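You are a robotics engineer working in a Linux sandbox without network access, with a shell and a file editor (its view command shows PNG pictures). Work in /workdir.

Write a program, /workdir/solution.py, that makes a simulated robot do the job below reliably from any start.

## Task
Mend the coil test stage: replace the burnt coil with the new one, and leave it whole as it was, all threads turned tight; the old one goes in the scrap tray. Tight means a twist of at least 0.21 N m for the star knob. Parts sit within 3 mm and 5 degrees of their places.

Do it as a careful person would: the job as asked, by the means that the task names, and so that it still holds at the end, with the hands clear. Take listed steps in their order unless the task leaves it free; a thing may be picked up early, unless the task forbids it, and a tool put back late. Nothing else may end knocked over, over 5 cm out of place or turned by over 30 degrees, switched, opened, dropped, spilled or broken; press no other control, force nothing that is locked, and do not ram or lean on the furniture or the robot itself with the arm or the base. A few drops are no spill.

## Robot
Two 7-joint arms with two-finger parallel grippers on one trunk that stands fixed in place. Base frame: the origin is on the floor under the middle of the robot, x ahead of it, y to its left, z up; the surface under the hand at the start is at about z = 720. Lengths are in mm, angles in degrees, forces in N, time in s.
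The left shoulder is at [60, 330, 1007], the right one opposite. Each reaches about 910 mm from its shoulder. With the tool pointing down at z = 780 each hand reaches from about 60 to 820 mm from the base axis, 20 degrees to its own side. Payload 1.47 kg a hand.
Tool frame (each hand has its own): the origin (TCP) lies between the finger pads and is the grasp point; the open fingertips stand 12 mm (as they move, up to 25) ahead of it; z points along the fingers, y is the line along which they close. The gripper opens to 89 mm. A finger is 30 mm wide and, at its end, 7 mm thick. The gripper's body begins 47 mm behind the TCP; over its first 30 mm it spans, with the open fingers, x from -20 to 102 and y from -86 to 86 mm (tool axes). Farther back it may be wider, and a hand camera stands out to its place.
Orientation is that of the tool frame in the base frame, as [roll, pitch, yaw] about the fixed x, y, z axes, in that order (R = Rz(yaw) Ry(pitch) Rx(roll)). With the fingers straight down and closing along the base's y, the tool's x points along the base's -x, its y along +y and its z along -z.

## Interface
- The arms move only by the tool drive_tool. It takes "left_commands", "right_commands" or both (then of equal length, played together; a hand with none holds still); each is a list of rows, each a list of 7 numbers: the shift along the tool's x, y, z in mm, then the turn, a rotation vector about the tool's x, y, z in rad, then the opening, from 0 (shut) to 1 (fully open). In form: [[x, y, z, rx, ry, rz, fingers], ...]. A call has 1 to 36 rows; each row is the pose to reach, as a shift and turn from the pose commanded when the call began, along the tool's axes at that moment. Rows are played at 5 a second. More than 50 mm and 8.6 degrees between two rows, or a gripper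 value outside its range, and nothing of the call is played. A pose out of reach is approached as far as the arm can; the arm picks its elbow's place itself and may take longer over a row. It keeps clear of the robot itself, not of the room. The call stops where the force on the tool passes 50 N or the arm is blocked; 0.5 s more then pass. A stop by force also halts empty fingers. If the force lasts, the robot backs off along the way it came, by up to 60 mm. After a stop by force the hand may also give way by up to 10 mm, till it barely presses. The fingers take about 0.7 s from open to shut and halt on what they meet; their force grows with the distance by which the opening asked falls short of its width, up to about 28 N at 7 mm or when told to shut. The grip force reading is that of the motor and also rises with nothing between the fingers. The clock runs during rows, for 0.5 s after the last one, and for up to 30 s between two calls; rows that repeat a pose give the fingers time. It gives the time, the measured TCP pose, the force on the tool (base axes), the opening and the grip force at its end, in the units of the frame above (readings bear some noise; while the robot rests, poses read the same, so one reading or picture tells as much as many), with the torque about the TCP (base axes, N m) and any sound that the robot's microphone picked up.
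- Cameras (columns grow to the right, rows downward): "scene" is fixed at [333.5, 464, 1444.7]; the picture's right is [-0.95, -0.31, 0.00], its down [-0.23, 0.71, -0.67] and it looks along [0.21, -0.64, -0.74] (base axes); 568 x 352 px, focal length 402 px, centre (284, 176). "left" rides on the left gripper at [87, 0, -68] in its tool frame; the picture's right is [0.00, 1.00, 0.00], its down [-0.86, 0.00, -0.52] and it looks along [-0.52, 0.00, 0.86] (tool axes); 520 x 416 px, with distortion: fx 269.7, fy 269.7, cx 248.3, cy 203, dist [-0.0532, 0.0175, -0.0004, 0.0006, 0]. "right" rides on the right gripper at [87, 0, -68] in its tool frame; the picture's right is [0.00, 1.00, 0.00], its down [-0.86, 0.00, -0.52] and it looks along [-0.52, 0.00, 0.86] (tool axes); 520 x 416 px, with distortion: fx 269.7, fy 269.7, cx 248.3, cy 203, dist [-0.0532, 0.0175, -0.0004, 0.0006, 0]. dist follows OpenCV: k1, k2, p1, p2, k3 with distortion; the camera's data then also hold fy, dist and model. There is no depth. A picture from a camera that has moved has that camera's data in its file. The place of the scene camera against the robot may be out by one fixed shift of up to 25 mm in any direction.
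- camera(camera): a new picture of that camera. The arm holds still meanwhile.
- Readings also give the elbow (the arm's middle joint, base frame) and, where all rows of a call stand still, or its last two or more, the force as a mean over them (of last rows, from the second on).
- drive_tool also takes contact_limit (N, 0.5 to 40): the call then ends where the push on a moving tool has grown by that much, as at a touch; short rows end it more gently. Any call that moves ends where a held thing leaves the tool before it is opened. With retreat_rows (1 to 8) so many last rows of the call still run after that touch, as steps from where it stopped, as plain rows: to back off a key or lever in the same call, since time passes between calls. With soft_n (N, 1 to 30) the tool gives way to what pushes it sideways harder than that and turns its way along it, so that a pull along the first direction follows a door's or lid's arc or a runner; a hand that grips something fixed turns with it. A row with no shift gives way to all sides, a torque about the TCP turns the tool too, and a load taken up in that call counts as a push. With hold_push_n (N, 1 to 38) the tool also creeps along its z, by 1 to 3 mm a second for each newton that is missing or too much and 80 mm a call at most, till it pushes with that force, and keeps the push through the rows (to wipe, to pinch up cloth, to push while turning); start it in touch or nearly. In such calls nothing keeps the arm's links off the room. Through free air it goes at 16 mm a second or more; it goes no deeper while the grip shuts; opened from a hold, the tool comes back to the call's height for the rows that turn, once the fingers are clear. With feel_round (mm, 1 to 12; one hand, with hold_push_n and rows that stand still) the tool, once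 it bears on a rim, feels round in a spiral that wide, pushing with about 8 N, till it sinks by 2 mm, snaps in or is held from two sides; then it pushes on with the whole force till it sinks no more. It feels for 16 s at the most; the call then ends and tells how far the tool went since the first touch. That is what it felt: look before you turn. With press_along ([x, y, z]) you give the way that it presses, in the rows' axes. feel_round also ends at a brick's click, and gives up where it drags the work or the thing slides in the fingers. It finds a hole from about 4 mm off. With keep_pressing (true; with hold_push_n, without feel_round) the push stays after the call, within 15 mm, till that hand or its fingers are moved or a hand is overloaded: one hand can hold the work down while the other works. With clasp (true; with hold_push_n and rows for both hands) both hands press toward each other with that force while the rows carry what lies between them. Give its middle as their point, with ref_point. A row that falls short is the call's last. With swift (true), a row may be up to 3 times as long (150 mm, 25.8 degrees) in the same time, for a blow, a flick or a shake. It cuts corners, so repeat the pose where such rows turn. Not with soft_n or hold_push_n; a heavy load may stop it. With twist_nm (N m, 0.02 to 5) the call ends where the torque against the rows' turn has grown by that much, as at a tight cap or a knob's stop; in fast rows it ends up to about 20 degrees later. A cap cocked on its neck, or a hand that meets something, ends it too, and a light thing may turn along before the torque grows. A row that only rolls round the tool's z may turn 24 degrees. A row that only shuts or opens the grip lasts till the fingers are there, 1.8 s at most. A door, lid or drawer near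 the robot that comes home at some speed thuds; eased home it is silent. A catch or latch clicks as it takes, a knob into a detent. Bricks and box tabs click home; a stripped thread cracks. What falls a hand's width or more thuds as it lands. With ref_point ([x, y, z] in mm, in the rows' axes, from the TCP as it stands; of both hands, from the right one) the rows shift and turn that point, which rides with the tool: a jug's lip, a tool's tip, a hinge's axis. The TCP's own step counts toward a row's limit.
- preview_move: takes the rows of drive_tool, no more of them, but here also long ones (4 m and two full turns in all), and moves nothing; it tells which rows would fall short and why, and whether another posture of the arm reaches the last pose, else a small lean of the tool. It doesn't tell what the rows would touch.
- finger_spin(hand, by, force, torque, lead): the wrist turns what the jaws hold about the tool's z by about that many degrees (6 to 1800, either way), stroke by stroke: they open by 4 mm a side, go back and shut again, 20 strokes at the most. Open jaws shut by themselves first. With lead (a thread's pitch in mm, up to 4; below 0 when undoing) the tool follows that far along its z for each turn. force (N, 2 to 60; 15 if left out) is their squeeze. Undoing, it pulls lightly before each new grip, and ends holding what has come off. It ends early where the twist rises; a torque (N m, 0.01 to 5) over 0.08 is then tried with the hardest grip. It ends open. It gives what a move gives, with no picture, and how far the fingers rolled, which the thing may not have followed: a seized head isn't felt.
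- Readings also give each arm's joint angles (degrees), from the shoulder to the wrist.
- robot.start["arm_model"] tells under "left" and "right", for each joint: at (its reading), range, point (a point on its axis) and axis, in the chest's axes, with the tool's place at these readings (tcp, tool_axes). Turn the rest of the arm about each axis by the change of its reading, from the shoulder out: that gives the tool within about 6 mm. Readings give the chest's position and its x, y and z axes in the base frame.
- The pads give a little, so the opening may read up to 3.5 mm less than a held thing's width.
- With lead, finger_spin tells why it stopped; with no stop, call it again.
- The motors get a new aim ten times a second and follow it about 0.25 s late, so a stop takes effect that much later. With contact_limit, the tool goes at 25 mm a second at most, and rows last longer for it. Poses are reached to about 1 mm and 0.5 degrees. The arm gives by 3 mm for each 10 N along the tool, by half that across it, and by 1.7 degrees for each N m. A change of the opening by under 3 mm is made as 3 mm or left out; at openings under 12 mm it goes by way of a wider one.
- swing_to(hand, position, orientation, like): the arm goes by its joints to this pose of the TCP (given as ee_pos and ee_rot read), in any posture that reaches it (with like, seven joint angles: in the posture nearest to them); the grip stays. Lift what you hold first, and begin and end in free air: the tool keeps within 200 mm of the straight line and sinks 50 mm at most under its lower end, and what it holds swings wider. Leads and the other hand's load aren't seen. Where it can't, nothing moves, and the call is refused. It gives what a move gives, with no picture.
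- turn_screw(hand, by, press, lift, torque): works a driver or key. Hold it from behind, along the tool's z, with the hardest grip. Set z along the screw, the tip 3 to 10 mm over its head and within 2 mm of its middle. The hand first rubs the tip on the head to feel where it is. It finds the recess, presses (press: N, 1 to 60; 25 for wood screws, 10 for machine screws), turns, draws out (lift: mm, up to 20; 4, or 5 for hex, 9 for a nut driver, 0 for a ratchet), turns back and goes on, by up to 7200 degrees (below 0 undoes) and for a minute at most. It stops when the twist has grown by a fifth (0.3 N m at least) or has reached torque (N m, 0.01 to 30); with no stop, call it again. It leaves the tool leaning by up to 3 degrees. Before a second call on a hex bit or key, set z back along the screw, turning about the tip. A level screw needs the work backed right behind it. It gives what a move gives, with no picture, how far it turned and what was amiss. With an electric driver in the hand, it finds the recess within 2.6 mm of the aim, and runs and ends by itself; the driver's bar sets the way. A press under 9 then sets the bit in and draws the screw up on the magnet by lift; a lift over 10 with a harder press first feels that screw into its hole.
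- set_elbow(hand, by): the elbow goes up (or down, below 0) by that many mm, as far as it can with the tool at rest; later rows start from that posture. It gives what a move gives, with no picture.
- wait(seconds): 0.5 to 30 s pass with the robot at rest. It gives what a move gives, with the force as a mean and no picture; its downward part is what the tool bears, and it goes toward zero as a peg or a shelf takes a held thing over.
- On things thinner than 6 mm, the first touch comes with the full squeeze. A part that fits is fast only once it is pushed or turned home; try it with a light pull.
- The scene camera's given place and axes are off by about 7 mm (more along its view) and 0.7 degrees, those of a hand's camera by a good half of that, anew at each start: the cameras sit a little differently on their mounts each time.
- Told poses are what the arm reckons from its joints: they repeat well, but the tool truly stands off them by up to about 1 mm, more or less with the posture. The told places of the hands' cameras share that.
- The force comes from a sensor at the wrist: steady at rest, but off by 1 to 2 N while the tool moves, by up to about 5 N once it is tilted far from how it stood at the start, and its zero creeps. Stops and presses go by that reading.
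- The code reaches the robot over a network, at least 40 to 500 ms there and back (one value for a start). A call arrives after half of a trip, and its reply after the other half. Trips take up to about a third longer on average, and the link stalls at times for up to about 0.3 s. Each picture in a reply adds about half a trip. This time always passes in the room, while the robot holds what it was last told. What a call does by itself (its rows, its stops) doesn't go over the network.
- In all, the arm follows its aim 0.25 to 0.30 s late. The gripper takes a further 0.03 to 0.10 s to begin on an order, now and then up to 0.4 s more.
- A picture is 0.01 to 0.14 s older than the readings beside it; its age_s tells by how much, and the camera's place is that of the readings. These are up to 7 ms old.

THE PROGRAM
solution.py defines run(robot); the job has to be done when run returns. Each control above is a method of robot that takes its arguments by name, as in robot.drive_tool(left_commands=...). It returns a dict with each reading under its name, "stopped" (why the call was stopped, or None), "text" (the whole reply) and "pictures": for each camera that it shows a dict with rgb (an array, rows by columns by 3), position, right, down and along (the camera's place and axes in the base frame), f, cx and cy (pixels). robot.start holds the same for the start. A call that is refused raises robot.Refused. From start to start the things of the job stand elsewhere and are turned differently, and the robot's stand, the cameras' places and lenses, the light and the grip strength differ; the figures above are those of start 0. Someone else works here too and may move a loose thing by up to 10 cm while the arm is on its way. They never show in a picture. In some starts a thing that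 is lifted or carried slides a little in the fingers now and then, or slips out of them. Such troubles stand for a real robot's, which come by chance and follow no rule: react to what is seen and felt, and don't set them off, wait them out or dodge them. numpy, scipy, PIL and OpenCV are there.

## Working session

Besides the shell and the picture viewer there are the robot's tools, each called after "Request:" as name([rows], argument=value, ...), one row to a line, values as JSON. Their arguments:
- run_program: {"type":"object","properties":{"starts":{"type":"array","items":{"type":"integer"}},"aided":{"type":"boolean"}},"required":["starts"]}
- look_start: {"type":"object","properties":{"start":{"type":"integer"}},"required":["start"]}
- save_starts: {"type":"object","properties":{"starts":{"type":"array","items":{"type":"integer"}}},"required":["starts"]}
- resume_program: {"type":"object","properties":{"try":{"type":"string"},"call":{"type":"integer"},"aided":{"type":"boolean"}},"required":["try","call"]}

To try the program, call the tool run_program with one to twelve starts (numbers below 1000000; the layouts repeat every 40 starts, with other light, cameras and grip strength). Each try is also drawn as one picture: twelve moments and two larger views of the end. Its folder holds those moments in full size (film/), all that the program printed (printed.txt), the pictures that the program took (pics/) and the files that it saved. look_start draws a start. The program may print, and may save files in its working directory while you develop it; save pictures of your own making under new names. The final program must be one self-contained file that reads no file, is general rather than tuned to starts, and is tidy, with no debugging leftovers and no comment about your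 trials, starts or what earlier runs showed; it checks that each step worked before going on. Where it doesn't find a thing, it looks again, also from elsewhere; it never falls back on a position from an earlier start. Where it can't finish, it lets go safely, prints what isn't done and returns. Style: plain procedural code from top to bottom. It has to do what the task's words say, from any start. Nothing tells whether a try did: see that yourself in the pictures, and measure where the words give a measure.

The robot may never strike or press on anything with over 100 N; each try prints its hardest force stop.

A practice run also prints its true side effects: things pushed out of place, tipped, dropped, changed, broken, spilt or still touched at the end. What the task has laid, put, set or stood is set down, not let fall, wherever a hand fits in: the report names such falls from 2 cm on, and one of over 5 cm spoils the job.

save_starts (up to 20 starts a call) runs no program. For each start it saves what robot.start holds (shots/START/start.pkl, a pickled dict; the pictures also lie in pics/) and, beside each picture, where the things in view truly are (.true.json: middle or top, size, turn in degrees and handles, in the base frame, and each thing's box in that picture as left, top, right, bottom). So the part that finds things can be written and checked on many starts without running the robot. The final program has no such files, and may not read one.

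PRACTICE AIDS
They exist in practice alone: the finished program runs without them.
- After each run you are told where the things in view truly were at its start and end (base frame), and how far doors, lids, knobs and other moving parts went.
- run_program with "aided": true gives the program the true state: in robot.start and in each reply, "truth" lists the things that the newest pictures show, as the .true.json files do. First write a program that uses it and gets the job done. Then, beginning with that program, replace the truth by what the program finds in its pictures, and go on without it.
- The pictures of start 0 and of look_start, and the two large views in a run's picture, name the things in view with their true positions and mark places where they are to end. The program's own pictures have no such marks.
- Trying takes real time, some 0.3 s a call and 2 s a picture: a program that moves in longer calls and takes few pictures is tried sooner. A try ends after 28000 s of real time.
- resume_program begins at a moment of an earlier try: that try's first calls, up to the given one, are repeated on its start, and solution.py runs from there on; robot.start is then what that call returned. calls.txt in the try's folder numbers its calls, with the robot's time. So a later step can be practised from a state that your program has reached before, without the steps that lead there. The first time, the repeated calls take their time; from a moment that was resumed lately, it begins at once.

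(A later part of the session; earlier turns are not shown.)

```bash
def tighten(hand, lean, idle):
    """Turn on in small steps till the twist is high enough; tell the most that the knob took."""
    most = 0
    for _ in range(18):
        turn(hand, -3, lean, 3)
        command('wait', seconds=0.5)
        most = max(most, reading(hand, 'wrist_torque')[2] - idle)
        if most >= TIGHT:
            break
    return most


# ---------------------------------------------------------------- the job

def is_home(name):
    """Whether a thing sits in its seat, with room to spare on what the task allows."""
    pose = inv(seat(name)) @ things[name]['pose']
    askew = 0 if 'knob' in name else abs(nearest_turn(heading(pose), 0, 180))
    return not things[name]['lost'] and norm(pose[:3, 3]) < 1.8 and askew < 2.5


def in_tray(name):
    inside = apply(inv(things['tray']['pose']), place(name))
    return not things[name]['lost'] and np.abs(inside[:2]).max() < 40 and inside[2] < 35


def park(name):
    put_on_table(pick(name, parking_spot(name)))


def scrap(name):
    if things['tray']['lost']:
        search('tray')
    if things[name]['lost']:
        search(name)
    if not in_tray(name):
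        put_in_tray(pick(name, tray_goal()))
    if not in_tray(name):
        raise Mishap(f"the {name} isn't in the tray")


def mount(name):
    hand = pick(name, seat(name))
    if 'knob' in name:
        screw_on(hand)
    else:
        put_on_stage(hand)
    if not is_home(name):
        raise Mishap(f"the {name} doesn't sit right")


def empty_hands():
    """Set down whatever a hand still holds."""
    for hand, arm in arms.items():
        for _ in range(3):
            if arm['holds']:
                try:
                    put_on_table(hand)
                except Mishap as mishap:
                    print(f'While setting down: {mishap}.')


def attempt(action, *names):
    """Do a step, and after a mishap do it again; tell whether it worked."""
    for _ in range(6):
        try:
            action(*names)
            return True
        except (Mishap, job['robot'].Refused) as mishap:
            print(f'Trouble: {mishap}.')
            empty_hands()
    return False


def run(robot):
    job.clear()
    job.update(robot=robot, readings=robot.start, blocked=[])
    for hand in SIDE:
        arms[hand] = {'yaw': 0.0, 'opening': 89, 'holds': None, 'resting': False,
                      'mount': np.eye(4), 'calibrated': False}
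    describe_things()
    steps = [('find the stage, the tray and the new coil', survey),
             ('take the near knob off', park, 'near knob'),
             ('take the far knob off', park, 'far knob'),
             ('take the clamp off', park, 'clamp'),
             ('put the burnt coil in the tray', scrap, 'burnt coil'),
             ('seat the new coil', mount, 'new coil'),
             ('put the clamp back', mount, 'clamp'),
             ('screw the far knob tight', mount, 'far knob'),
             ('screw the near knob tight', mount, 'near knob')]
    while steps and attempt(*steps[0][1:]):
        steps.pop(0)
    for hand in SIDE:
        attempt(rest, hand)
    print('Not done: ' + '; '.join(step[0] for step in steps) + '.' if steps else 'The stage is mended.')
EOF
cat > ../dev/hook.py <<'EOF'


# ---- development hooks
import pickle as _pk, time as _tm, traceback as _tb
_LOG=[]; _n=[0]
def _log(*a):
    s='%6.1f '%job['readings']['time_s']+' '.join(str(x) for x in a); _LOG.append(s)
    with open('log.txt','a') as f: f.write(s+'\n')
def _r(x,n=1): return np.round(np.asarray(x,float),n).tolist()
_command=command
def command(control,**kw):
    r=_command(control,**kw)
    for k in r:
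        if 'out of reach' in k or 'sound' in k or 'heard' in k: _log('!!!',k,r[k])
    if control=='camera':
        _n[0]+=1; job['truth']=r.get('truth')
        _pk.dump({'pic':r['pictures'][kw['camera']],'truth':r.get('truth'),'state':{k:v for k,v in job['readings'].items() if k not in('pictures','truth','text')},
                  'things':{n:(t['pose'],t['lost']) for n,t in things.items()},'arms':arms},open('v%03d.pkl'%_n[0],'wb'))
    elif control!='wait':
        h=kw.get('hand') or ('left' if 'left_commands' in kw else 'right'); fr=[f.name for f in _tb.extract_stack()[-7:-1] if not f.name.startswith('_') and f.name not in('drive','command')]
        _log('/'.join(fr[-3:]),h[0],_r(reading(h,'ee_pos')),'y%.1f l%.1f'%stance(h)[1:],'g%.1f'%reading(h,'finger_gap'),'F',_r(reading(h,'contact_force')),'Tz',reading(h,'wrist_torque')[2],'J',[int(j) for j in reading(h,'joint angles')],(r['stopped'] or '')[:75])
    return r
_look=look
def look(hand):
    try: return _look(hand)
    finally:
        _log('LOOK v%03d'%_n[0],hand,'stage',None if things['stage']['pose'] is None else (_r(place('stage')[:2]),_r(heading(things['stage']['pose']),2)))
_fit=fit; _sc=[]
def fit(*a,**k):
    r=_fit(*a,**k); _sc.append(r[1]); return r
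def _wrap(f):
    def _g(view,name,*a,**k):
        _sc.clear(); ok=f(view,name,*a,**k); P=things[name]['pose']
        tn={'near knob':'star knob','far knob':'star knob','clamp':'coil clamp','tray':'scrap tray'}.get(name,name)
        T=[t for t in job.get('truth') or [] if t['name']==tn]
        t=min(T,key=lambda t:norm(np.array(t['centre'])-P[:3,3])) if T and P is not None else None
        _log('  SEE',f.__name__,name,ok,'%.2f'%max(_sc,default=0),None if P is None else (_r(P[:3,3]),_r(heading(P)),'tilt',_r(np.degrees(np.arccos(min(1,P[2,2]))))),'' if t is None else ('TRUE',t['centre'],t['yaw'],t['tilt']))
        return ok
    return _g
refit=_wrap(refit); spot=_wrap(spot)
_print=print
def print(*a): _log('PRINT',*a); _print('t=%.0f'%job['readings']['time_s'],*a)
EOF
cat > ../dev/build.sh <<'EOF'
#!/bin/sh
cd /workdir; cat src/[1-9]_*.py > dev/clean.py
if [ "$1" = clean ]; then cp dev/clean.py solution.py; else cat dev/clean.py dev/hook.py > solution.py; fi
python3 -m pyflakes dev/clean.py 2>/dev/null; python3 -c "import ast;ast.parse(open('/workdir/solution.py').read())"; wc -l dev/clean.py
EOF
chmod +x ../dev/build.sh; ../dev/build.sh; cd ../dev; sed -i "s#exec(open('/workdir/src/1_head.py').read()+open('/workdir/src/2_vision.py').read())#exec(''.join(open(f).read() for f in sorted(glob.glob('/workdir/src/[1-9]_*.py'))))#" off.py
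cat > t6.py <<'EOF'
from off import *
import json
# planner on all layouts
for h in SIDE: arms[h]={'resting':False,'holds':None}
for s in range(40):
    T={}
    for f in glob.glob(f'../shots/{s}/pics/*.true.json'):
        j=json.load(open(f)); j=j if isinstance(j,list) else j.get('things',j)
        for t in j: T.setdefault(t['name'],t)
    describe_things()
    if 'coil clamp' not in T: print(s,'no clamp'); continue
    things['stage'].update(pose=shifted([*T['coil clamp']['centre'][:2],720]),lost=False)
    out=[s,place('stage')[:2]]
    for n in ('near knob','far knob'): out.append(tuple(x if isinstance(x,str) else int(x) for x in plan_strokes(n)))
    for n,tn in (('tray','scrap tray'),('new coil','new coil')):
        if tn in T: things[n].update(pose=shifted([*T[tn]['centre'][:2],720+things[n]['height']],T[tn]['yaw']+90),lost=False)
    things['burnt coil'].update(pose=seat('burnt coil'),lost=False)
    for n,g,k in (('burnt coil',tray_goal,'tray'),('new coil',lambda:seat('new coil'),'new coil')):
        if things[k]['lost']: out.append('unknown'); continue
        try: r=plan_grasp(n,g()); out+=[place(k)[:2],(r[0],int(r[1]),r[2])]
        except Mishap as e: out+=[place(k)[:2],'XXXX '+str(e)]
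    print(*out)
EOF
python3 t6.py
```

```text
1191 dev/clean.py
0 [ 615. -100.] ('right', 0, -155, 216) ('right', 0, -159, 216) [473. 105.] ('right', -180, 0) [ 478. -278.] ('right', -89, 0)
1 [615.   0.] ('right', 0, -146, 216) ('right', 0, -151, 216) [625. 247.] ('left', 180, 0) [ 435. -184.] ('right', -191, 0)
2 [665. 100.] ('left', 0, 157, 216) ('left', 0, 160, 216) unknown [533.   6.] ('left', 101, 0)
3 [615. -50.] ('right', 0, -150, 216) ('right', 0, -155, 216) [510. 203.] ('right', -180, 0) [ 461. -244.] ('right', -129, 0)
4 [615. 100.] ('left', 0, 155, 216) ('left', 0, 159, 216) [548. 348.] ('left', 180, 0) [ 482. -138.] ('left', 128, 0)
5 [665. 100.] ('left', 0, 157, 216) ('left', 0, 160, 216) [512. 242.] ('left', 180, 0) [532. -29.] ('left', 167, 0)
6 [615.   0.] ('right', 0, -146, 216) ('right', 0, -151, 216) [588. 260.] ('left', 180, 0) [ 364. -174.] ('right', -106, 0)
7 [665. -50.] ('right', 0, -153, 216) ('right', -10, -156, 108) unknown [ 566. -257.] ('right', -158, 0)
8 [ 615. -100.] ('right', 0, -155, 216) ('right', 0, -159, 216) [559. 171.] ('right', -180, -3) [ 453. -305.] ('right', -87, 0)
9 [615. -50.] ('right', 0, -150, 216) ('right', 0, -155, 216) [607. 230.] ('left', 180, 0) [ 389. -223.] ('right', -115, 0)
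10 [ 665. -100.] ('right', 0, -157, 216) ('right', 0, -160, 216) [602. 160.] ('right', -180, -12) [ 519. -161.] ('right', -186, 0)
11 [665. -50.] ('right', 0, -153, 216) ('right', -10, -156, 108) [655. 232.] ('left', 180, -6) [448. -55.] ('right', -81, 0)
12 [615.  50.] ('left', 0, 150, 216) ('left', 0, 155, 216) [616. 307.] ('left', 180, 0) [ 568. -164.] ('right', -241, 0)
13 [665. -50.] ('right', 0, -153, 216) ('right', -10, -156, 108) [565. 185.] ('left', 180, -6) [ 671. -272.] ('right', -251, 0)
14 [665.  50.] ('left', 0, 153, 216) ('left', -10, 156, 108) [502. 233.] ('left', 180, 0) [ 613. -243.] ('right', -158, -6)
15 [665. -50.] ('right', 0, -153, 216) ('right', -10, -156, 108) [553. 165.] ('right', -180, 0) [456.  16.] ('right', -56, 0)
16 [615. -50.] ('right', 0, -150, 216) ('right', 0, -155, 216) unknown [ 558. -259.] ('right', -113, 0)
17 [665. -50.] ('right', 0, -153, 216) ('right', -10, -156, 108) [598. 182.] ('left', 180, -6) [ 594. -226.] ('right', -200, 0)
18 [665. -50.] ('right', 0, -153, 216) ('right', -10, -156, 108) [666. 207.] ('left', 180, -6) [ 529. -182.] ('right', -182, 0)
19 [615. 100.] ('left', 0, 155, 216) ('left', 0, 159, 216) [580. 356.] ('left', 180, 0) [468.  30.] ('left', 194, 0)
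20 [615.   0.] ('right', 0, -146, 216) ('right', 0, -151, 216) [549. 239.] ('left', 180, 0) [ 608. -228.] ('right', -195, 0)
21 [615.   0.] ('right', 0, -146, 216) ('right', 0, -151, 216) [514. 261.] ('left', 180, 0) [ 721. -185.] ('right', -243, 0)
22 [615.   0.] ('right', 0, -146, 216) ('right', 0, -151, 216) [603. 255.] ('left', 180, 0) [ 571. -243.] ('right', -86, 0)
23 [ 615. -100.] ('right', 0, -155, 216) ('right', 0, -159, 216) [475.  96.] ('right', -180, 0) [ 656. -351.] ('right', -148, 0)
24 [615.   0.] ('right', 0, -146, 216) ('right', 0, -151, 216) [604. 225.] ('left', 180, 0) [ 655. -216.] ('right', -91, 0)
25 [665. -50.] ('right', 0, -153, 216) ('right', -10, -156, 108) [594. 170.] ('left', 180, -6) [ 454. -100.] ('right', -210, 0)
26 [615.   0.] ('right', 0, -146, 216) ('right', 0, -151, 216) [486. 226.] ('left', 180, 0) [ 510. -261.] ('right', -169, 0)
27 [ 665. -100.] ('right', 0, -157, 216) ('right', 0, -160, 216) [511.  75.] ('right', -180, 0) [ 462. -299.] ('right', -246, 0)
28 [615.  50.] ('left', 0, 150, 216) ('left', 0, 155, 216) [489. 274.] ('left', 180, 0) [455.   7.] ('left', 122, 0)
29 [665. -50.] ('right', 0, -153, 216) ('right', -10, -156, 108) [586. 191.] ('left', 180, -6) [ 436. -185.] ('right', -163, 0)
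30 [615. -50.] ('right', 0, -150, 216) ('right', 0, -155, 216) unknown [ 658. -224.] ('right', -135, -9)
31 [665. 100.] ('left', 0, 157, 216) ('left', 0, 160, 216) unknown [ 795. -238.] ('right', -150, -12)
32 [615.  50.] ('left', 0, 150, 216) ('left', 0, 155, 216) [505. 293.] ('left', 180, 0) [484. -83.] ('right', -118, 0)
33 [665.   0.] ('right', 0, -149, 216) ('right', -14, -153, 72) [583. 268.] ('left', 180, 0) [ 678. -228.] ('right', -256, 0)
34 [665.  50.] ('left', 0, 153, 216) ('left', -10, 156, 108) [569. 289.] ('left', 180, 0) [ 659. -155.] ('right', -111, -6)
35 [665.  50.] ('left', 0, 153, 216) ('left', -10, 156, 108) [697. 275.] ('left', 180, 0) [ 605. -279.] ('right', -127, -6)
36 [615.   0.] ('right', 0, -146, 216) ('right', 0, -151, 216) [488. 214.] ('left', 180, 0) [ 533. -210.] ('right', -117, 0)
37 [615.  50.] ('left', 0, 150, 216) ('left', 0, 155, 216) [457. 210.] ('left', 180, 0) [474. -55.] ('right', -176, 0)
38 [665. -50.] ('right', 0, -153, 216) ('right', -10, -156, 108) [556. 198.] ('left', 180, -6) [ 601. -242.] ('right', -89, 0)
39 [615.  50.] ('left', 0, 150, 216) ('left', 0, 155, 216) [524. 294.] ('left', 180, 0) [ 510. -102.] ('right', -113, 0)
```

```bash
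cd /workdir; ls; wc -l src/*.py dev/*.py; cat src/1_head.py
```

```text
dev
pics
runs
shots
solution.py
src
start0
   177 src/1_head.py
   219 src/2_vision.py
   150 src/3_arm.py
   209 src/4_find.py
   436 src/5_job.py
    99 dev/base.py
    31 dev/cal0.py
    49 dev/cal1.py
  1191 dev/clean.py
    25 dev/col0.py
    24 dev/col1.py
    11 dev/e1.py
    29 dev/e2.py
    53 dev/e3.py
    62 dev/e4.py
    39 dev/e5.py
    23 dev/e6.py
    54 dev/e7.py
   123 dev/geo0.py
    14 dev/grid.py
    42 dev/hook.py
    11 dev/mont.py
    28 dev/off.py
    14 dev/ortho.py
     6 dev/prof.py
    11 dev/t1.py
    34 dev/t2.py
    19 dev/t3.py
    19 dev/t4.py
     6 dev/t5.py
    22 dev/t6.py
    13 dev/tab.py
    25 dev/tri.py
    15 dev/util.py
  3283 total
"""Mend the coil test stage.

The two star knobs are undone and parked, the clamp is lifted off, the burnt coil goes
into the scrap tray and the new one into the cradle; then clamp and knobs go back and
the knobs are turned tight. Things are found by fitting the outlines of simple solid
models to the hand cameras' pictures.

Lengths are in mm and angles in degrees. A pose is a 4 x 4 matrix in the base frame.
"""
import cv2
import numpy as np
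from numpy.linalg import inv, norm
from scipy.spatial.transform import Rotation

TABLE = 720.0
UP = np.array([0.0, 0.0, 1.0])
SIDE = {'right': 1, 'left': -1}

# Each material as log(red / green), log(green / blue) and log brightness against the table.
TONES = {'table': (0.19, 0.16, 0.0), 'wood': (0.15, 0.18, 0.45), 'steel': (-0.02, -0.05, 0.25),
         'white': (0.06, 0.08, 0.4), 'orange': (0.59, 0.58, 0.0), 'copper': (0.55, 0.58, -0.2),
         'red': (0.97, 0.11, -0.2), 'brass': (0.22, 0.6, -0.1), 'dark': (0.05, 0.02, -0.8),
         'burnt': (0.15, 0.1, -1.2), 'hand': (0.03, 0.03, -0.7), 'shiny': (0.1, 0.1, 0.3)}
TONE_WEIGHTS = np.array([2.0, 2.0, 1.0], np.float32)

# How far a fit may move a thing: along and about x, y and z.
RESTING = (30, 30, 0.01, 0.01, 0.01, 30)
GRIPPED = (3, 2, 8, 0.5, 5, 1)

CLEAR = TABLE + 106    # what is carried stays above this, and so above the stage's knobs
HOVER = 45             # the last look is taken this far above a grasp
SEEN = 0.6             # the least score of a fit that counts as seeing a thing
PITCH = 1.25           # of the knobs' thread
TIGHT = 0.33           # N m aimed for; 0.21 is asked

arms = {}      # per hand: yaw, opening, what it holds, and the camera's mount correction
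things = {}    # per name: solids, pose and how it is gripped
job = {}       # the robot, its last readings and what is known of the table


class Mishap(Exception):
    """A step didn't go as it should."""


# ---------------------------------------------------------------- poses

def shifted(position, yaw=0.0):
    """The upright pose at a position."""
    return twist([*position, 0, 0, yaw])


def twist(step):
    """The pose given by a shift and a rotation vector."""
    pose = np.eye(4)
    pose[:3, 3] = step[:3]
    pose[:3, :3] = Rotation.from_rotvec(np.radians(step[3:])).as_matrix()
    return pose


def apply(pose, points):
    return np.asarray(points, float) @ pose[:3, :3].T + pose[:3, 3]


def heading(pose):
    """The turn about the vertical, read from the pose's y axis."""
    return np.degrees(np.arctan2(-pose[0, 1], pose[1, 1]))


def nearest_turn(angle, to, period=360.0):
    return to + (angle - to + period / 2) % period - period / 2


# ---------------------------------------------------------------- solid models

def prism(material, corners, low, high, along='z', spacing=3.0):
    """A convex solid: its face planes, and points on its edges with their two faces."""
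    corners = np.asarray(corners, float)
    count = len(corners)
    sides = np.roll(corners, -1, 0) - corners
    outward = np.c_[sides[:, 1], -sides[:, 0], np.zeros(count)] / norm(sides, axis=1)[:, None]
    normals = np.r_[outward, [-UP, UP]]
    low, high = sorted((low, high))
    edges = []
    for i, corner in enumerate(corners):
        for start, run, other in (([*corner, low], [*sides[i], 0], count),
                                  ([*corner, high], [*sides[i], 0], count + 1),
                                  ([*corner, low], [0, 0, high - low], (i - 1) % count)):
            run = np.array(run, float)
            pieces = max(round(norm(run) / spacing), int(norm(run) > 1))
            edges += [[start + run * (k + 0.5) / pieces, run / norm(run), normals[i], normals[other]]
                      for k in range(pieces)]
    order = [0, 1, 2] if along == 'z' else [0, 2, 1]
    return {'material': material, 'normals': normals[:, order], 'edges': np.array(edges)[:, :, order],
            'offsets': np.r_[(outward[:, :2] * corners).sum(1), -low, high]}


def box(material, xs, ys, zs, spacing=3.0):
    (x0, x1), (y0, y1) = sorted(xs), sorted(ys)
    return prism(material, [(x0, y0), (x1, y0), (x1, y1), (x0, y1)], *zs, spacing=spacing)


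def polygon(radius, count, x=0.0, y=0.0):
    """A regular polygon whose sides lie at the radius."""
    angles = (np.arange(count) + 0.5) * 2 * np.pi / count
    return np.c_[np.cos(angles), np.sin(angles)] * radius / np.cos(np.pi / count) + [x, y]


def placed(solids, pose):
    moved = []
    for solid in solids:
        normals, edges = solid['normals'] @ pose[:3, :3].T, solid['edges'] @ pose[:3, :3].T
        edges[:, 0] += pose[:3, 3]
        moved.append({'material': solid['material'], 'normals': normals, 'edges': edges,
                      'offsets': solid['offsets'] + normals @ pose[:3, 3]})
    return moved


def stage_solids():
    """Board, cradle, rails, end stops, posts and studs; the rails run along y."""
    rail = [(-18, 12), (18, 12), (18, 36.5), (11.4, 41), (-11.4, 41), (-18, 36.5)]
    solids = [box('wood', (-77.9, 77.9), (-139.8, 139.8), (0, 11.8), 6),
              box('dark', (-33, 33), (-22.5, 22.5), (12, 16))]
    for side in (-1, 1):
        solids += [box('dark', (side * 29, side * 33), (-22.5, 22.5), (12, 30)),
                   prism('steel', rail, side * 22.6, side * 130.2, 'y', 5),
                   box('orange', (-17.8, 17.8), (side * 130.2, side * 135.8), (12, 48.8)),
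                   prism('shiny', polygon(8, 8, side * 53), 12, 66, spacing=8),
                   prism('shiny', polygon(4, 8, side * 53), 66, 82, spacing=8)]
    return solids


def knob_solids():
    """Brass ring, hub and five-lobed star, about the knob's middle."""
    lobes = np.radians(np.arange(5) * 72)
    return ([prism('brass', polygon(5.9, 20), 9, 9.2), prism('dark', polygon(8.2, 12), -9, 0),
             prism('dark', polygon(12, 10), 0, 9)]
            + [prism('dark', polygon(5.3, 10, 10.1 * np.cos(a), 10.1 * np.sin(a)), 0, 9) for a in lobes])


def clamp_solids():
    """Bar along x, cross bar and grip block, about the clamp's middle."""
    return [box('orange', (-64.8, 64.8), (-10, 10), (-13, -5)),
            box('orange', (-4.8, 4.8), (-22.8, 22.8), (-13, -5)),
            box('orange', (-12.8, 12.8), (-6.8, 6.8), (-5, 13))]


def coil_solids(flange, winding):
    """Winding and two eight-sided flanges; the axis runs along y."""
    return ([prism(winding, polygon(19, 24), -18.3, 18.3, 'y')]
            + [prism(flange, polygon(24.6, 8), side * 18.3, side * 21.9, 'y') for side in (-1, 1)])


def tray_solids():
    solids = [box('red', (-54, 54), (-54, 54), (0, 4), 6)]
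    for side in (-1, 1):
        solids += [box('red', (side * 53, side * 56.5), (-55, 55), (2, 30), 6),
                   box('red', (-55, 55), (side * 53, side * 56.5), (2, 30), 6)]
    return solids


def fingertip(gap):
    """How far the fingertips stand ahead of the TCP; the fingers swing on 55 mm links."""
    return np.sqrt(55 ** 2 - (gap / 2 - 9) ** 2) - 30


def hand_solids(gap):
    """The gripper's body, the camera, then the fingers and their links, in the tool frame."""
    tip = fingertip(gap)
    solids = [box('hand', (-20, 20), (-86, 86), (-120, -47), 10),
              box('hand', (20, 102), (-25, 25), (-120, -47), 10)]
    for side in (-1, 1):
        for width, thickness, back, front in ((15.5, 8, 60, 0), (15.5, 13, 60, 15), (20, 42, 80, 38)):
            solids.append(box('hand', (-width, width), (side * (gap / 2 + 0.7), side * (gap / 2 + thickness)),
                              (tip - back, tip - front), 8))
    return solids
```

```bash
cd /workdir; cat src/2_vision.py
```

```text
# ---------------------------------------------------------------- fitting models to pictures

def make_view(picture, mount, tool, gap):
    """A picture without distortion, with its camera's pose and the hand that shows in it."""
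    lens = np.array([[picture['f'], 0, picture['cx']],
                     [0, picture.get('fy', picture['f']), picture['cy']], [0, 0, 1.0]])
    distortion = np.array(picture.get('dist', np.zeros(5)), float)
    rgb = cv2.undistort(np.ascontiguousarray(picture['rgb']), lens, distortion).astype(np.float32)
    red, green, blue = np.log(rgb + 8).transpose(2, 0, 1)
    told = shifted(picture['position'])
    axes = np.array([picture['right'], picture['down'], picture['along']]).T
    told[:3, :3] = Rotation.from_matrix(axes).as_matrix()
    return {'rgb': rgb, 'lens': lens, 'told': told, 'camera': told @ mount,
            'tone': np.dstack([red - green, green - blue, np.log(rgb.mean(2) + 8)]),
            'hand': placed(hand_solids(gap)[2:], tool)}


def project(view, points):
    seen = apply(inv(view['camera']), points) @ view['lens'].T
    return seen[..., :2] / np.maximum(seen[..., 2:], 1)


def in_picture(view, pixels):
    height, width = view['rgb'].shape[:2]
    return ((pixels > 4) & (pixels < [width - 5, height - 5])).all(-1)


def on_level(view, pixel, height):
    """Where the ray through a pixel meets a level plane."""
    eye, ray = view['camera'][:3, 3], view['camera'][:3, :3] @ inv(view['lens']) @ [*pixel, 1]
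    return eye + ray * (height - eye[2]) / min(ray[2], -1e-3)


def sample(image, pixels):
    """The image's values at a table of pixel positions."""
    pixels = pixels.astype(np.float32)
    return cv2.remap(image, pixels[..., 0], pixels[..., 1], cv2.INTER_LINEAR,
                     borderMode=cv2.BORDER_REPLICATE)


def first_hit(solids, eye, rays):
    """For each ray the number of the solid that it meets first, or -1."""
    depth, hit = np.full(len(rays), np.inf), np.full(len(rays), -1)
    for number, solid in enumerate(solids):
        rate = solid['normals'] @ rays.T + 1e-12
        crossing = (solid['offsets'] - solid['normals'] @ eye)[:, None] / rate
        enter = np.where(rate < 0, crossing, -np.inf).max(0)
        leave = np.where(rate > 0, crossing, np.inf).min(0)
        nearer = (0 < enter) & (enter < leave) & (enter < depth)
        depth[nearer], hit[nearer] = enter[nearer], number
    return hit


def overlap(solids, others):
    """How deep two sets of solids reach into each other; below 0 where they stay apart."""
    deepest = -np.inf
    for first, second in ((solids, others), (others, solids)) if others else ():
        points = np.concatenate([solid['edges'][:, 0] for solid in first])
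        for solid in second:
            deepest = max(deepest, (solid['offsets'] - points @ solid['normals'].T).min(1).max())
    return deepest


def outline(view, solids, others):
    """The visible outline of solids: points, pixels, outward normals and the change of tone."""
    eye = view['camera'][:3, 3]
    everything = solids + others + view['hand']
    materials = np.array([solid['material'] for solid in everything] + ['table'])
    tones = np.array([TONES[material] for material in materials]) * TONE_WEIGHTS
    edges = np.concatenate([solid['edges'] for solid in solids])
    owner = np.repeat(np.arange(len(solids)), [len(solid['edges']) for solid in solids])
    facing = np.einsum('nk,nfk->nf', edges[:, 0] - eye, edges[:, 2:])
    rim = (facing.prod(1) < 0) & (materials[owner] != 'shiny')
    edges, owner = edges[rim], owner[rim]
    points, rays = edges[:, 0], edges[:, 0] - eye
    outward = np.cross(edges[:, 1], rays)
    outward *= (np.sign((outward * edges[:, 2:].sum(1)).sum(1)) / norm(outward, axis=1))[:, None]
    margin = outward * 2 * norm(rays, axis=1)[:, None] / view['lens'][0, 0]
    probes = np.r_[rays - 0.05 * margin, rays - margin, rays + margin]
    on, inside, outside = first_hit(everything, eye, probes).reshape(3, -1)
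    pixels = project(view, points)
    normals = (project(view, points + 0.1 * edges[:, 1]) - pixels)[:, ::-1] * [1, -1]
    sense = np.sign((normals * (project(view, points + outward) - pixels)).sum(1))
    normals *= (sense / (norm(normals, axis=1) + 1e-9))[:, None]
    change = tones[owner] - tones[outside]
    covered = (materials[on] == 'hand') | ~in_picture(view, pixels)
    keep = ((on == owner) & (materials[inside] == materials[owner]) & ~covered
            & (norm(change, axis=1) > 0.4) & (materials[outside] != 'shiny'))
    return {'points': points[keep], 'pixels': pixels[keep], 'normals': normals[keep],
            'change': change[keep], 'shown': 1 - covered.mean()}


def agreement(view, line, shifts, span=1.3):
    """From 0 to 1: how well the tone changes across the shifted outline as it should."""
    pixels, across = line['pixels'][:, None] + shifts, span * line['normals'][:, None]
    seen = (sample(view['tone'], pixels - across) - sample(view['tone'], pixels + across)) * TONE_WEIGHTS
    size = norm(line['change'], axis=1)[:, None]
    along = np.einsum('nsk,nk->ns', seen, line['change']) / size
    return np.clip(along / (0.4 * size), 0, 1) * np.clip(along / (0.6 * norm(seen, axis=2) + 1e-6), 0, 1)


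def best_shift(view, line, reach):
    """The shift in the picture that suits an outline best, and how well it does."""
    steps = np.linspace(-reach, reach, 23)
    shifts = np.stack(np.meshgrid(steps, steps), -1).reshape(-1, 2)
    scores = agreement(view, line, shifts[None], max(1.3, reach / 12)).mean(0)
    return shifts[scores.argmax()], scores.max()


def edge_offsets(view, line, reach):
    """For each outline point, how far out its edge lies in the picture and how sure that is."""
    steps = np.arange(-reach - 1, reach + 1.1, 0.5)
    shifts = steps[None, :, None] * line['normals'][:, None]
    colours = sample(view['rgb'], line['pixels'][:, None] + shifts)
    steps, suits = steps[2:-2], agreement(view, line, shifts[:, 2:-2])
    strength = norm(colours[:, 4:] - colours[:, :-4], axis=2) * suits
    peak = (strength * np.exp(-0.5 * (steps / reach) ** 2)).argmax(1).clip(1, len(steps) - 2)
    rows = np.arange(len(peak))
    before, top, after = (strength[rows, peak + k] for k in (-1, 0, 1))
    fine = 0.25 * (before - after) / np.minimum(before - 2 * top + after, -1e-6)
    return steps[peak] + fine.clip(-0.5, 0.5), suits[rows, peak] * (top > 0.9 * np.maximum(before, after))


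def outline_rates(view, line, frame):
    """How far each outline point moves outward for unit steps along and about a frame's axes."""
    moves = [frame @ twist(0.01 * unit) @ inv(frame) for unit in np.eye(6)]
    return np.array([((project(view, apply(move, line['points'])) - line['pixels'])
                      * line['normals']).sum(1) / 0.01 for move in moves]).T


def robust_step(rates, offsets, trust, slack, so_far, spread):
    """Least squares that discounts stray edges and holds the total step within its slack."""
    prior, step = 4 / np.square(slack), np.zeros(len(slack))
    for widen in (4, 2, 1, 1, 1):
        weights = trust / (1 + ((offsets - rates @ step) / (widen * spread)) ** 2)
        step = np.linalg.solve(rates.T * weights @ rates + np.diag(prior),
                               rates.T * weights @ offsets - prior * so_far)
    return step


def fit(view, solids, pose, others, slack=RESTING, axes=np.eye(4), search=12):
    """Move a model till its outline lies on the picture's edges: the pose and a score up to 1."""
    so_far = np.zeros(6)
    for reach in (search, 5, 3, 3, 2, 2, None):
        line = outline(view, placed(solids, pose), others)
        if len(line['points']) < 20 or line['shown'] < 0.3:
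            return pose, 0.0
        if reach is None:
            across = np.array([-0.6, 0, 0.6])[None, :, None] * line['normals'][:, None]
            return pose, agreement(view, line, across).max(1).mean()
        if reach == search:
            offsets, trust = line['normals'] @ best_shift(view, line, search)[0], 1.0
        else:
            offsets, trust = edge_offsets(view, line, reach)
        frame = axes.copy()
        frame[:3, 3] = pose[:3, 3]
        step = robust_step(outline_rates(view, line, frame), offsets, trust, slack, so_far, reach / 4)
        pose, so_far = frame @ twist(step) @ inv(frame) @ pose, so_far + step


def blobs(view, material):
    """Middles and areas of the patches that have about a material's colour."""
    red, yellow, light = cv2.GaussianBlur(view['tone'], (0, 0), 0.8).transpose(2, 0, 1)
    if material == 'red':
        mask = (red > 0.55) & (yellow < 0.6 * red)
    elif material == 'orange':
        mask = (red > 0.33) & (yellow > 0.3) & (yellow > 0.55 * red)
    else:
        gloom = light + red + yellow
        mask = gloom < np.median(gloom) - 0.6
    mask = cv2.morphologyEx(mask.astype(np.uint8), cv2.MORPH_CLOSE, np.ones((7, 7)))
    _, _, stats, middles = cv2.connectedComponentsWithStats(mask)
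    return zip(middles[1:], stats[1:, cv2.CC_STAT_AREA])


def detect(view, thing, others, near, within, level=TABLE):
    """The best pose of a thing that rests on a level within some distance of a point, and its score."""
    guesses = []
    for middle, area in blobs(view, thing['colour']):
        spot = on_level(view, middle, level + thing['patch_height'])
        size = thing['patch_size'] * view['lens'][0, 0] / apply(inv(view['camera']), spot)[2]
        if norm(spot[:2] - near[:2]) > within or not 0.4 < np.sqrt(area) / size < 2:
            continue
        search = max(12, 0.3 * size)
        for yaw in np.linspace(-0.5, 0.5, thing['guesses'], endpoint=False) * thing['period']:
            pose = shifted([*spot[:2], level + thing['height']], yaw)
            line = outline(view, placed(thing['solids'], pose), [])
            if len(line['points']) >= 20 and line['shown'] > 0.4:
                guesses.append((best_shift(view, line, search)[1], pose, search))
    guesses.sort(key=lambda guess: -guess[0])
    fits = [fit(view, thing['solids'], pose, others, search=search) for _, pose, search in guesses[:8]]
    fits = [found for found in fits if overlap(placed(thing['solids'], found[0]), others) < 6]
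    return max(fits, key=lambda found: found[1], default=(None, 0.0))


def calibrate(views, solids, others, pose):
    """Fit a camera's mount and the stage's pose together to views from several sides."""
    slack, so_far = np.array([4, 4, 4, 0.4, 0.4, 0.4, *RESTING]), np.zeros(12)
    start = pose
    for reach in (None, 5, 3, 3, 2, 2):
        rates, offsets, trust = [], [], []
        for view in views:
            line = outline(view, placed(solids, pose), placed(others, pose))
            if reach is None:
                found = line['normals'] @ best_shift(view, line, 24)[0], np.ones(len(line['points']))
            else:
                found = edge_offsets(view, line, reach)
            rates.append(np.c_[-outline_rates(view, line, view['camera']), outline_rates(view, line, pose)])
            offsets.append(found[0])
            trust.append(found[1])
        so_far += robust_step(np.concatenate(rates), np.concatenate(offsets), np.concatenate(trust),
                              slack, so_far, (reach or 12) / 4)
        pose = start @ twist(so_far[6:])
        for view in views:
            view['camera'] = view['told'] @ twist(so_far[:6])
    good = (np.abs(np.concatenate(offsets)) < 1.2) * np.concatenate(trust)
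    return twist(so_far[:6]), pose, good.mean()
```

```bash
cd /workdir; cat src/3_arm.py src/4_find.py
```

```text
# ---------------------------------------------------------------- moving an arm

def command(control, **arguments):
    reply = getattr(job['robot'], control)(**arguments)
    if 'right_ee_pos' in reply:
        job['readings'] = reply
    return reply


def reading(hand, name):
    return np.array(job['readings'][f'{hand}_{name}'], float)


def tool(hand):
    """The tool's measured pose."""
    pose = shifted(reading(hand, 'ee_pos'))
    pose[:3, :3] = Rotation.from_euler('xyz', reading(hand, 'ee_rot'), degrees=True).as_matrix()
    return pose


def tool_pose(position, yaw, lean):
    """Fingers down. At yaw 0 the camera is toward the robot; a lean below 0 raises the camera."""
    pose = shifted(position)
    pose[:3, :3] = Rotation.from_euler('ZXY', [180 + yaw, 180, -lean], degrees=True).as_matrix()
    return pose


def stance(hand):
    """The tool's position, yaw and lean."""
    pose = tool(hand)
    return pose[:3, 3], nearest_turn(heading(pose), arms[hand]['yaw']), -np.degrees(np.arcsin(pose[2, 0]))


def shoulder(hand):
    return np.array([60.0, -330.0 * SIDE[hand], 1007.0])


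def middle_yaw(hand, position):
    """The yaw in the middle of the wrist's range, at which the camera is on the far side."""
    away = position - shoulder(hand)
    return np.degrees(np.arctan2(away[1], away[0])) - 180 * SIDE[hand]


def reaches(hand, position, yaw, lean):
    """Whether the wrist, 247 behind the TCP and 76 to the side, is well within the arm's length."""
    along = tool_pose(position, yaw, lean)[:3, 2]
    back = shoulder(hand) - (position - 247 * along)
    return np.hypot(norm(np.cross(back, along)) - 76, back @ along) < 634


def drive(hand, rows, **limits):
    """Play rows and tell why they stopped, if they did. A held thing is kept track of."""
    arm = arms[hand]
    rows = [[*map(float, row), arm['opening'] / 89] for row in rows]
    stopped = command('drive_tool', **{f'{hand}_commands': rows}, **limits)['stopped']
    name = arm['holds']
    if name:
        things[name]['pose'] = tool(hand) @ arm['in_hand']
        if 'left the tool' in (stopped or '') or reading(hand, 'finger_gap') < things[name]['width'] - 6:
            things[name]['lost'] = True
            open_fingers(hand, things[name]['opening'])
            raise Mishap(f'the {name} slipped out of the fingers')
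    return stopped


def open_fingers(hand, opening):
    arms[hand].update(opening=opening, holds=None)
    drive(hand, np.zeros((2, 6)))


def move(hand, position, yaw=None, lean=None, step=40.0, **limits):
    """Go straight to a pose. With a limit, tell whether it ended at a touch."""
    while True:
        start, (here, old_yaw, old_lean) = tool(hand), stance(hand)
        yaw, lean = old_yaw if yaw is None else yaw, old_lean if lean is None else lean
        count = int(max(norm(position - here) / step, np.hypot(yaw - old_yaw, lean - old_lean) / 7.5)) + 1
        rows = []
        for part in np.arange(1, min(count, 36) + 1) / count:
            arms[hand]['yaw'] = old_yaw + (yaw - old_yaw) * part
            row = inv(start) @ tool_pose(here + (position - here) * part, arms[hand]['yaw'],
                                         old_lean + (lean - old_lean) * part)
            rows.append([*row[:3, 3], *Rotation.from_matrix(row[:3, :3]).as_rotvec()])
        stopped = drive(hand, rows, **limits)
        if stopped and not limits:
            raise Mishap(f'the {hand} arm was {stopped}')
        if stopped or count <= 36:
            return bool(stopped)


def settle(hand, position, yaw, lean, within):
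    """Correct the pose till the tool rests close to it."""
    for _ in range(5):
        command('wait', seconds=0.5)
        here, now_yaw, now_lean = stance(hand)
        if norm((here - position) * [1, 1, 0.4]) < within and np.hypot(now_yaw - yaw, now_lean - lean) < 0.5:
            return
        move(hand, position, yaw, lean, step=10)
    if norm(stance(hand)[0] - position) > 4:
        raise Mishap(f"the {hand} arm doesn't reach its pose")


def travel_height(hand):
    """The height of the TCP at which the fingers and their load pass over the stage."""
    name = arms[hand]['holds']
    if not name:
        return CLEAR + 40
    return CLEAR + things[name]['height'] + tool(hand)[2, 3] - things[name]['pose'][2, 3]


def travel(hand, position, yaw, lean):
    """Go up, across and carefully down to a pose, with the other hand out of the way."""
    other = 'left' if hand == 'right' else 'right'
    if not arms[other]['resting']:
        rest(other)
    cross_to(hand, np.array(position, float), yaw, lean)
    arms[hand]['resting'] = False


def cross_to(hand, position, yaw, lean):
    here, old_yaw, _ = stance(hand)
    if norm((position - here)[:2]) > 15 or abs(yaw - old_yaw) > 20:
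        safe = travel_height(hand)
        if here[2] < safe - 2:
            move(hand, np.array([*here[:2], safe]))
        move(hand, np.array([*position[:2], max(position[2], safe)]), yaw, lean)
    if position[2] > travel_height(hand) - 1 or position[2] > stance(hand)[0][2] + 5:
        move(hand, position, yaw, lean)
    elif move(hand, position, yaw, lean, step=5, contact_limit=8):
        move(hand, stance(hand)[0] + 20 * UP)
        raise Mishap(f'the {hand} hand met something on its way down')


def swing(hand, position, yaw):
    """Take the elbow-up posture that leaves the wrist half a turn to either side."""
    bearing = SIDE[hand] * middle_yaw(hand, position) + 180
    angles = Rotation.from_matrix(tool_pose(position, yaw, 0)[:3, :3]).as_euler('xyz', degrees=True)
    command('swing_to', hand=hand, position=position.tolist(), orientation=angles.tolist(),
            like=[float(angle) for angle in (bearing, 10, 0, 100, 0, 70, bearing - 180 - SIDE[hand] * yaw)])
    arms[hand]['yaw'] = yaw


def rest(hand):
    """Withdraw a hand to its own side, well above the table."""
    position, yaw = np.array([420.0, -400.0 * SIDE[hand], TABLE + 280]), -180.0 * SIDE[hand]
    cross_to(hand, position, yaw, 0)
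    if abs(reading(hand, 'joint angles')[2]) > 30:
        swing(hand, position, yaw)
    arms[hand]['resting'] = True


# ---------------------------------------------------------------- knowing where things are

def describe_things():
    """What each thing looks like, where on the stage it belongs and how it is gripped.

    height: of its origin when it rests; period: the turn after which it looks the same;
    colour, patch_height, patch_size: the patch that gives it away in a picture;
    grip: the height above its origin that the pads take; depth: how far the tips go past that;
    entry: how far above its seat it begins to engage.
    """
    coil = {'period': 180, 'guesses': 12, 'height': 25, 'patch_height': 25, 'seat': (0, 0, 41),
            'entry': 25, 'width': 44, 'opening': 64, 'grip': 13, 'depth': 8}
    knob = {'solids': knob_solids(), 'colour': 'dark', 'period': 72, 'guesses': 4, 'height': 9,
            'patch_height': 12, 'patch_size': 28, 'entry': 8, 'width': 29, 'opening': 44,
            'grip': 4.5, 'depth': 8}
    things.clear()
    things.update({
        'stage': {'solids': stage_solids(), 'colour': 'orange', 'period': 180, 'guesses': 30,
                  'height': 0, 'patch_height': 76, 'patch_size': 50},
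        'tray': {'solids': tray_solids(), 'colour': 'red', 'period': 90, 'guesses': 9,
                 'height': 0, 'patch_height': 15, 'patch_size': 115},
        'new coil': dict(coil, solids=coil_solids('white', 'copper'), colour='orange', patch_size=32),
        'burnt coil': dict(coil, solids=coil_solids('burnt', 'burnt'), colour='dark', patch_size=52),
        'clamp': {'solids': clamp_solids(), 'colour': 'orange', 'period': 180, 'guesses': 24,
                  'height': 13, 'patch_height': 10, 'patch_size': 55, 'seat': (0, 0, 79),
                  'entry': 16, 'width': 14, 'opening': 34, 'grip': 5, 'depth': 7},
        'near knob': dict(knob, seat=(-53, 0, 83)),
        'far knob': dict(knob, seat=(53, 0, 83))})
    for thing in things.values():
        thing.update(pose=None, lost=True)


def place(name):
    return things[name]['pose'][:3, 3]


def seat(name):
    return things['stage']['pose'] @ shifted(things[name]['seat'])


def on_seat(name):
    """Whether a thing is on or in its place on the stage, if not yet quite home."""
    if things[name]['lost'] or 'seat' not in things[name]:
        return False
    off = place(name) - seat(name)[:3, 3]
    return norm(off[:2]) < 7 and abs(off[2]) < things[name]['entry'] + 2


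def scenery(*without):
    """The solids of all things whose place is known."""
    return [solid for name, thing in things.items() if name not in without and not thing['lost']
            for solid in placed(thing['solids'], thing['pose'])]


def set_stage(pose):
    """Note the stage's pose; what sits on it moves along."""
    change = pose @ inv(things['stage']['pose'])
    held = [arm['holds'] for arm in arms.values()]
    for name in [name for name in things if on_seat(name) and name not in held] + ['stage']:
        things[name]['pose'] = change @ things[name]['pose']


def look(hand):
    """A view from a hand's camera. It also follows the held thing and the stage, where that is near."""
    command('wait', seconds=0.5)
    arm = arms[hand]
    picture = command('camera', camera=hand)['pictures'][hand]
    view = make_view(picture, arm['mount'], tool(hand), reading(hand, 'finger_gap'))
    name = arm['holds']
    if name:
        things[name]['pose'] = tool(hand) @ arm['in_hand']
        if not refit(view, name, GRIPPED, shifted((0, 0, 0), heading(tool(hand))), search=24):
            raise Mishap(f"the {name} doesn't sit in the fingers as it should")
        arm['in_hand'] = inv(tool(hand)) @ things[name]['pose']
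    if arm['calibrated'] and norm((tool(hand)[:3, 3] - place('stage'))[:2]) < 90:
        pose, score = fit(view, things['stage']['solids'], things['stage']['pose'], scenery('stage'))
        if score > SEEN:
            set_stage(pose)
    return view


def refit(view, name, slack=RESTING, axes=np.eye(4), search=15):
    """Look for a thing close to where it is thought to be; tell whether it is there."""
    thing, others = things[name], scenery(name)
    turns = (0,)
    if 'knob' in name:
        turns, slack = (0, 18, 36, 54), (*slack[:5], 20)
    fits = [fit(view, thing['solids'], thing['pose'] @ shifted((0, 0, 0), turn), others, slack, axes, search)
            for turn in turns]
    pose, score = max(fits, key=lambda found: found[1])
    if score > SEEN:
        thing.update(pose=pose, lost=False)
    return score > SEEN


def spot(view, name):
    """Look for a thing anywhere in a view; tell whether it is there."""
    thing, others = things[name], scenery(name)
    first_time = thing['pose'] is None
    near, within = (np.array([550.0, 0]), 550) if first_time else (place(name), 300)
    levels = (0,) if first_time or name == 'tray' else (0, 4, 12)
    found = [detect(view, thing, others, near, within, TABLE + level) for level in levels]
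    if not first_time and 'seat' in thing and norm((near - seat(name)[:3, 3])[:2]) < 40:
        pose, score = fit(view, thing['solids'], seat(name), others)
        found.append((pose, score * (overlap(placed(thing['solids'], pose), others) < 3)))
    pose, score = max(found, key=lambda one: one[1])
    if score > SEEN:
        thing.update(pose=pose, lost=False)
    return score > SEEN


def lookouts(name):
    """Poses to look from: above where a thing was last, then all over the table."""
    if things[name]['pose'] is not None:
        last = np.array([*place(name)[:2], TABLE + 190])
        hand = min(SIDE, key=lambda side: norm(last - shoulder(side)))
        for turn in (0, 80, -80):
            yaw = middle_yaw(hand, last) + turn
            yield hand, within_reach(hand, last, yaw, 0), yaw, 0
    for x, y, z, yaw in ((470, -220, 290, -12), (520, -260, 250, -180), (560, -20, 240, -180),
                         (420, -40, 250, -20), (600, -330, 220, -25)):
        for hand, side in SIDE.items():
            yield hand, np.array([x, y * side, TABLE + z]), yaw * side, 0


def within_reach(hand, position, yaw, lean):
    """The position, drawn toward the shoulder as far as need be."""
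    position = np.array(position, float)
    while not reaches(hand, position, yaw, lean):
        position += 0.005 * (shoulder(hand) - position) * [1, 1, 0]
    return position


def search(name):
    """Look from one place after another till a thing is found."""
    things[name]['lost'] = True
    for hand, position, yaw, lean in lookouts(name):
        travel(hand, position, yaw, lean)
        open_fingers(hand, 89)
        if spot(look(hand), name):
            return
    raise Mishap(f'the {name} is nowhere to be seen')


def calibrate_camera(hand):
    """View the whole stage from four poses, and learn from that how the hand's camera is mounted."""
    middle, side = middle_yaw(hand, place('stage')), SIDE[hand]
    views = []
    for yaw, height, lean in ((middle + 85 * side, 160, -12), (-180 * side, 180, -12),
                              (-180 * side, 146, 0), (middle - 85 * side, 160, -12)):
        travel(hand, within_reach(hand, place('stage') + height * UP, yaw, lean), yaw, lean)
        views.append(look(hand))
    loose = [solid for name in things if on_seat(name)
             for solid in placed(things[name]['solids'], shifted(things[name]['seat']))]
    rings = [solid for solid in loose if solid['material'] == 'brass']
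    rest_of_them = [solid for solid in loose if solid['material'] != 'brass']
    mount, pose, score = calibrate(views, things['stage']['solids'] + rings, rest_of_them,
                                   things['stage']['pose'])
    if score < SEEN:
        raise Mishap(f"the {hand} camera's views of the stage don't agree")
    arms[hand].update(mount=mount, calibrated=True)
    set_stage(pose)


def survey():
    """Find the stage, the tray and the new coil, and calibrate both cameras."""
    for hand in ('left', 'right'):
        swing(hand, np.array([470.0, -220.0 * SIDE[hand], TABLE + 290]), -12.0 * SIDE[hand])
    views = [look(hand) for hand in SIDE]
    for name in ('stage', 'tray', 'new coil'):
        if not any(spot(view, name) for view in views):
            search(name)
        if name == 'stage':
            things[name]['pose'] = shifted(place(name), nearest_turn(heading(things[name]['pose']), 0, 180))
            for part in ('burnt coil', 'clamp', 'near knob', 'far knob'):
                things[part].update(pose=seat(part), lost=False)
    for hand in sorted(SIDE, key=lambda side: -norm(place('stage') - shoulder(side))):
        calibrate_camera(hand)
    front = apply(things['stage']['pose'], (-185, 0, 240))
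    travel(hand, front, -180 * SIDE[hand], 0)
    job['front'] = look(hand)


def parking_spot(name):
    """A pose for a thing on bare table, near the stage and away from all else."""
    view, thing, stage = job['front'], things[name], things['stage']['pose']
    tone = cv2.GaussianBlur(view['tone'], (0, 0), 1.2) * TONE_WEIGHTS
    edges = norm(np.dstack(np.gradient(tone, axis=(0, 1))), axis=2)
    odd = norm(tone[..., :2] - TONE_WEIGHTS[:2] * TONES['table'][:2], axis=2)
    clutter = (np.maximum(edges - 0.05, 0) + np.maximum(odd - 0.35, 0)).astype(np.float32)
    length = 75 if name == 'clamp' else 35
    patch = np.stack(np.meshgrid(np.arange(-length, length + 1, 2), np.arange(-36, 37, 2), [0]), -1)[:, :, 0]
    taken = np.concatenate([solid['edges'][:, 0] for solid in scenery(name)] + job['blocked'])
    taken = apply(inv(stage), taken)
    best = (np.inf, None)
    for x in range(-280, -165, 10):
        for y in range(-220, 221, 10):
            # The fingers need little room beside low things, their links more beside tall ones.
            room = np.where(taken[:, 2] > 28, 95, 45)
            if ((np.abs(taken[:, 0] - x) < length + room - 40) & (np.abs(taken[:, 1] - y) < room)).any():
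                continue
            pixels = project(view, apply(stage, patch + [x, y, 0]))
            unsure = sample(clutter, pixels).max() + 0.2 * (~in_picture(view, pixels)).mean()
            best = min(best, (np.hypot(x, y) + 3000 * unsure, (x, y)))
    if best[1] is None:
        raise Mishap(f'there is no room on the table for the {name}')
    return stage @ shifted((*best[1], thing['height']))
```

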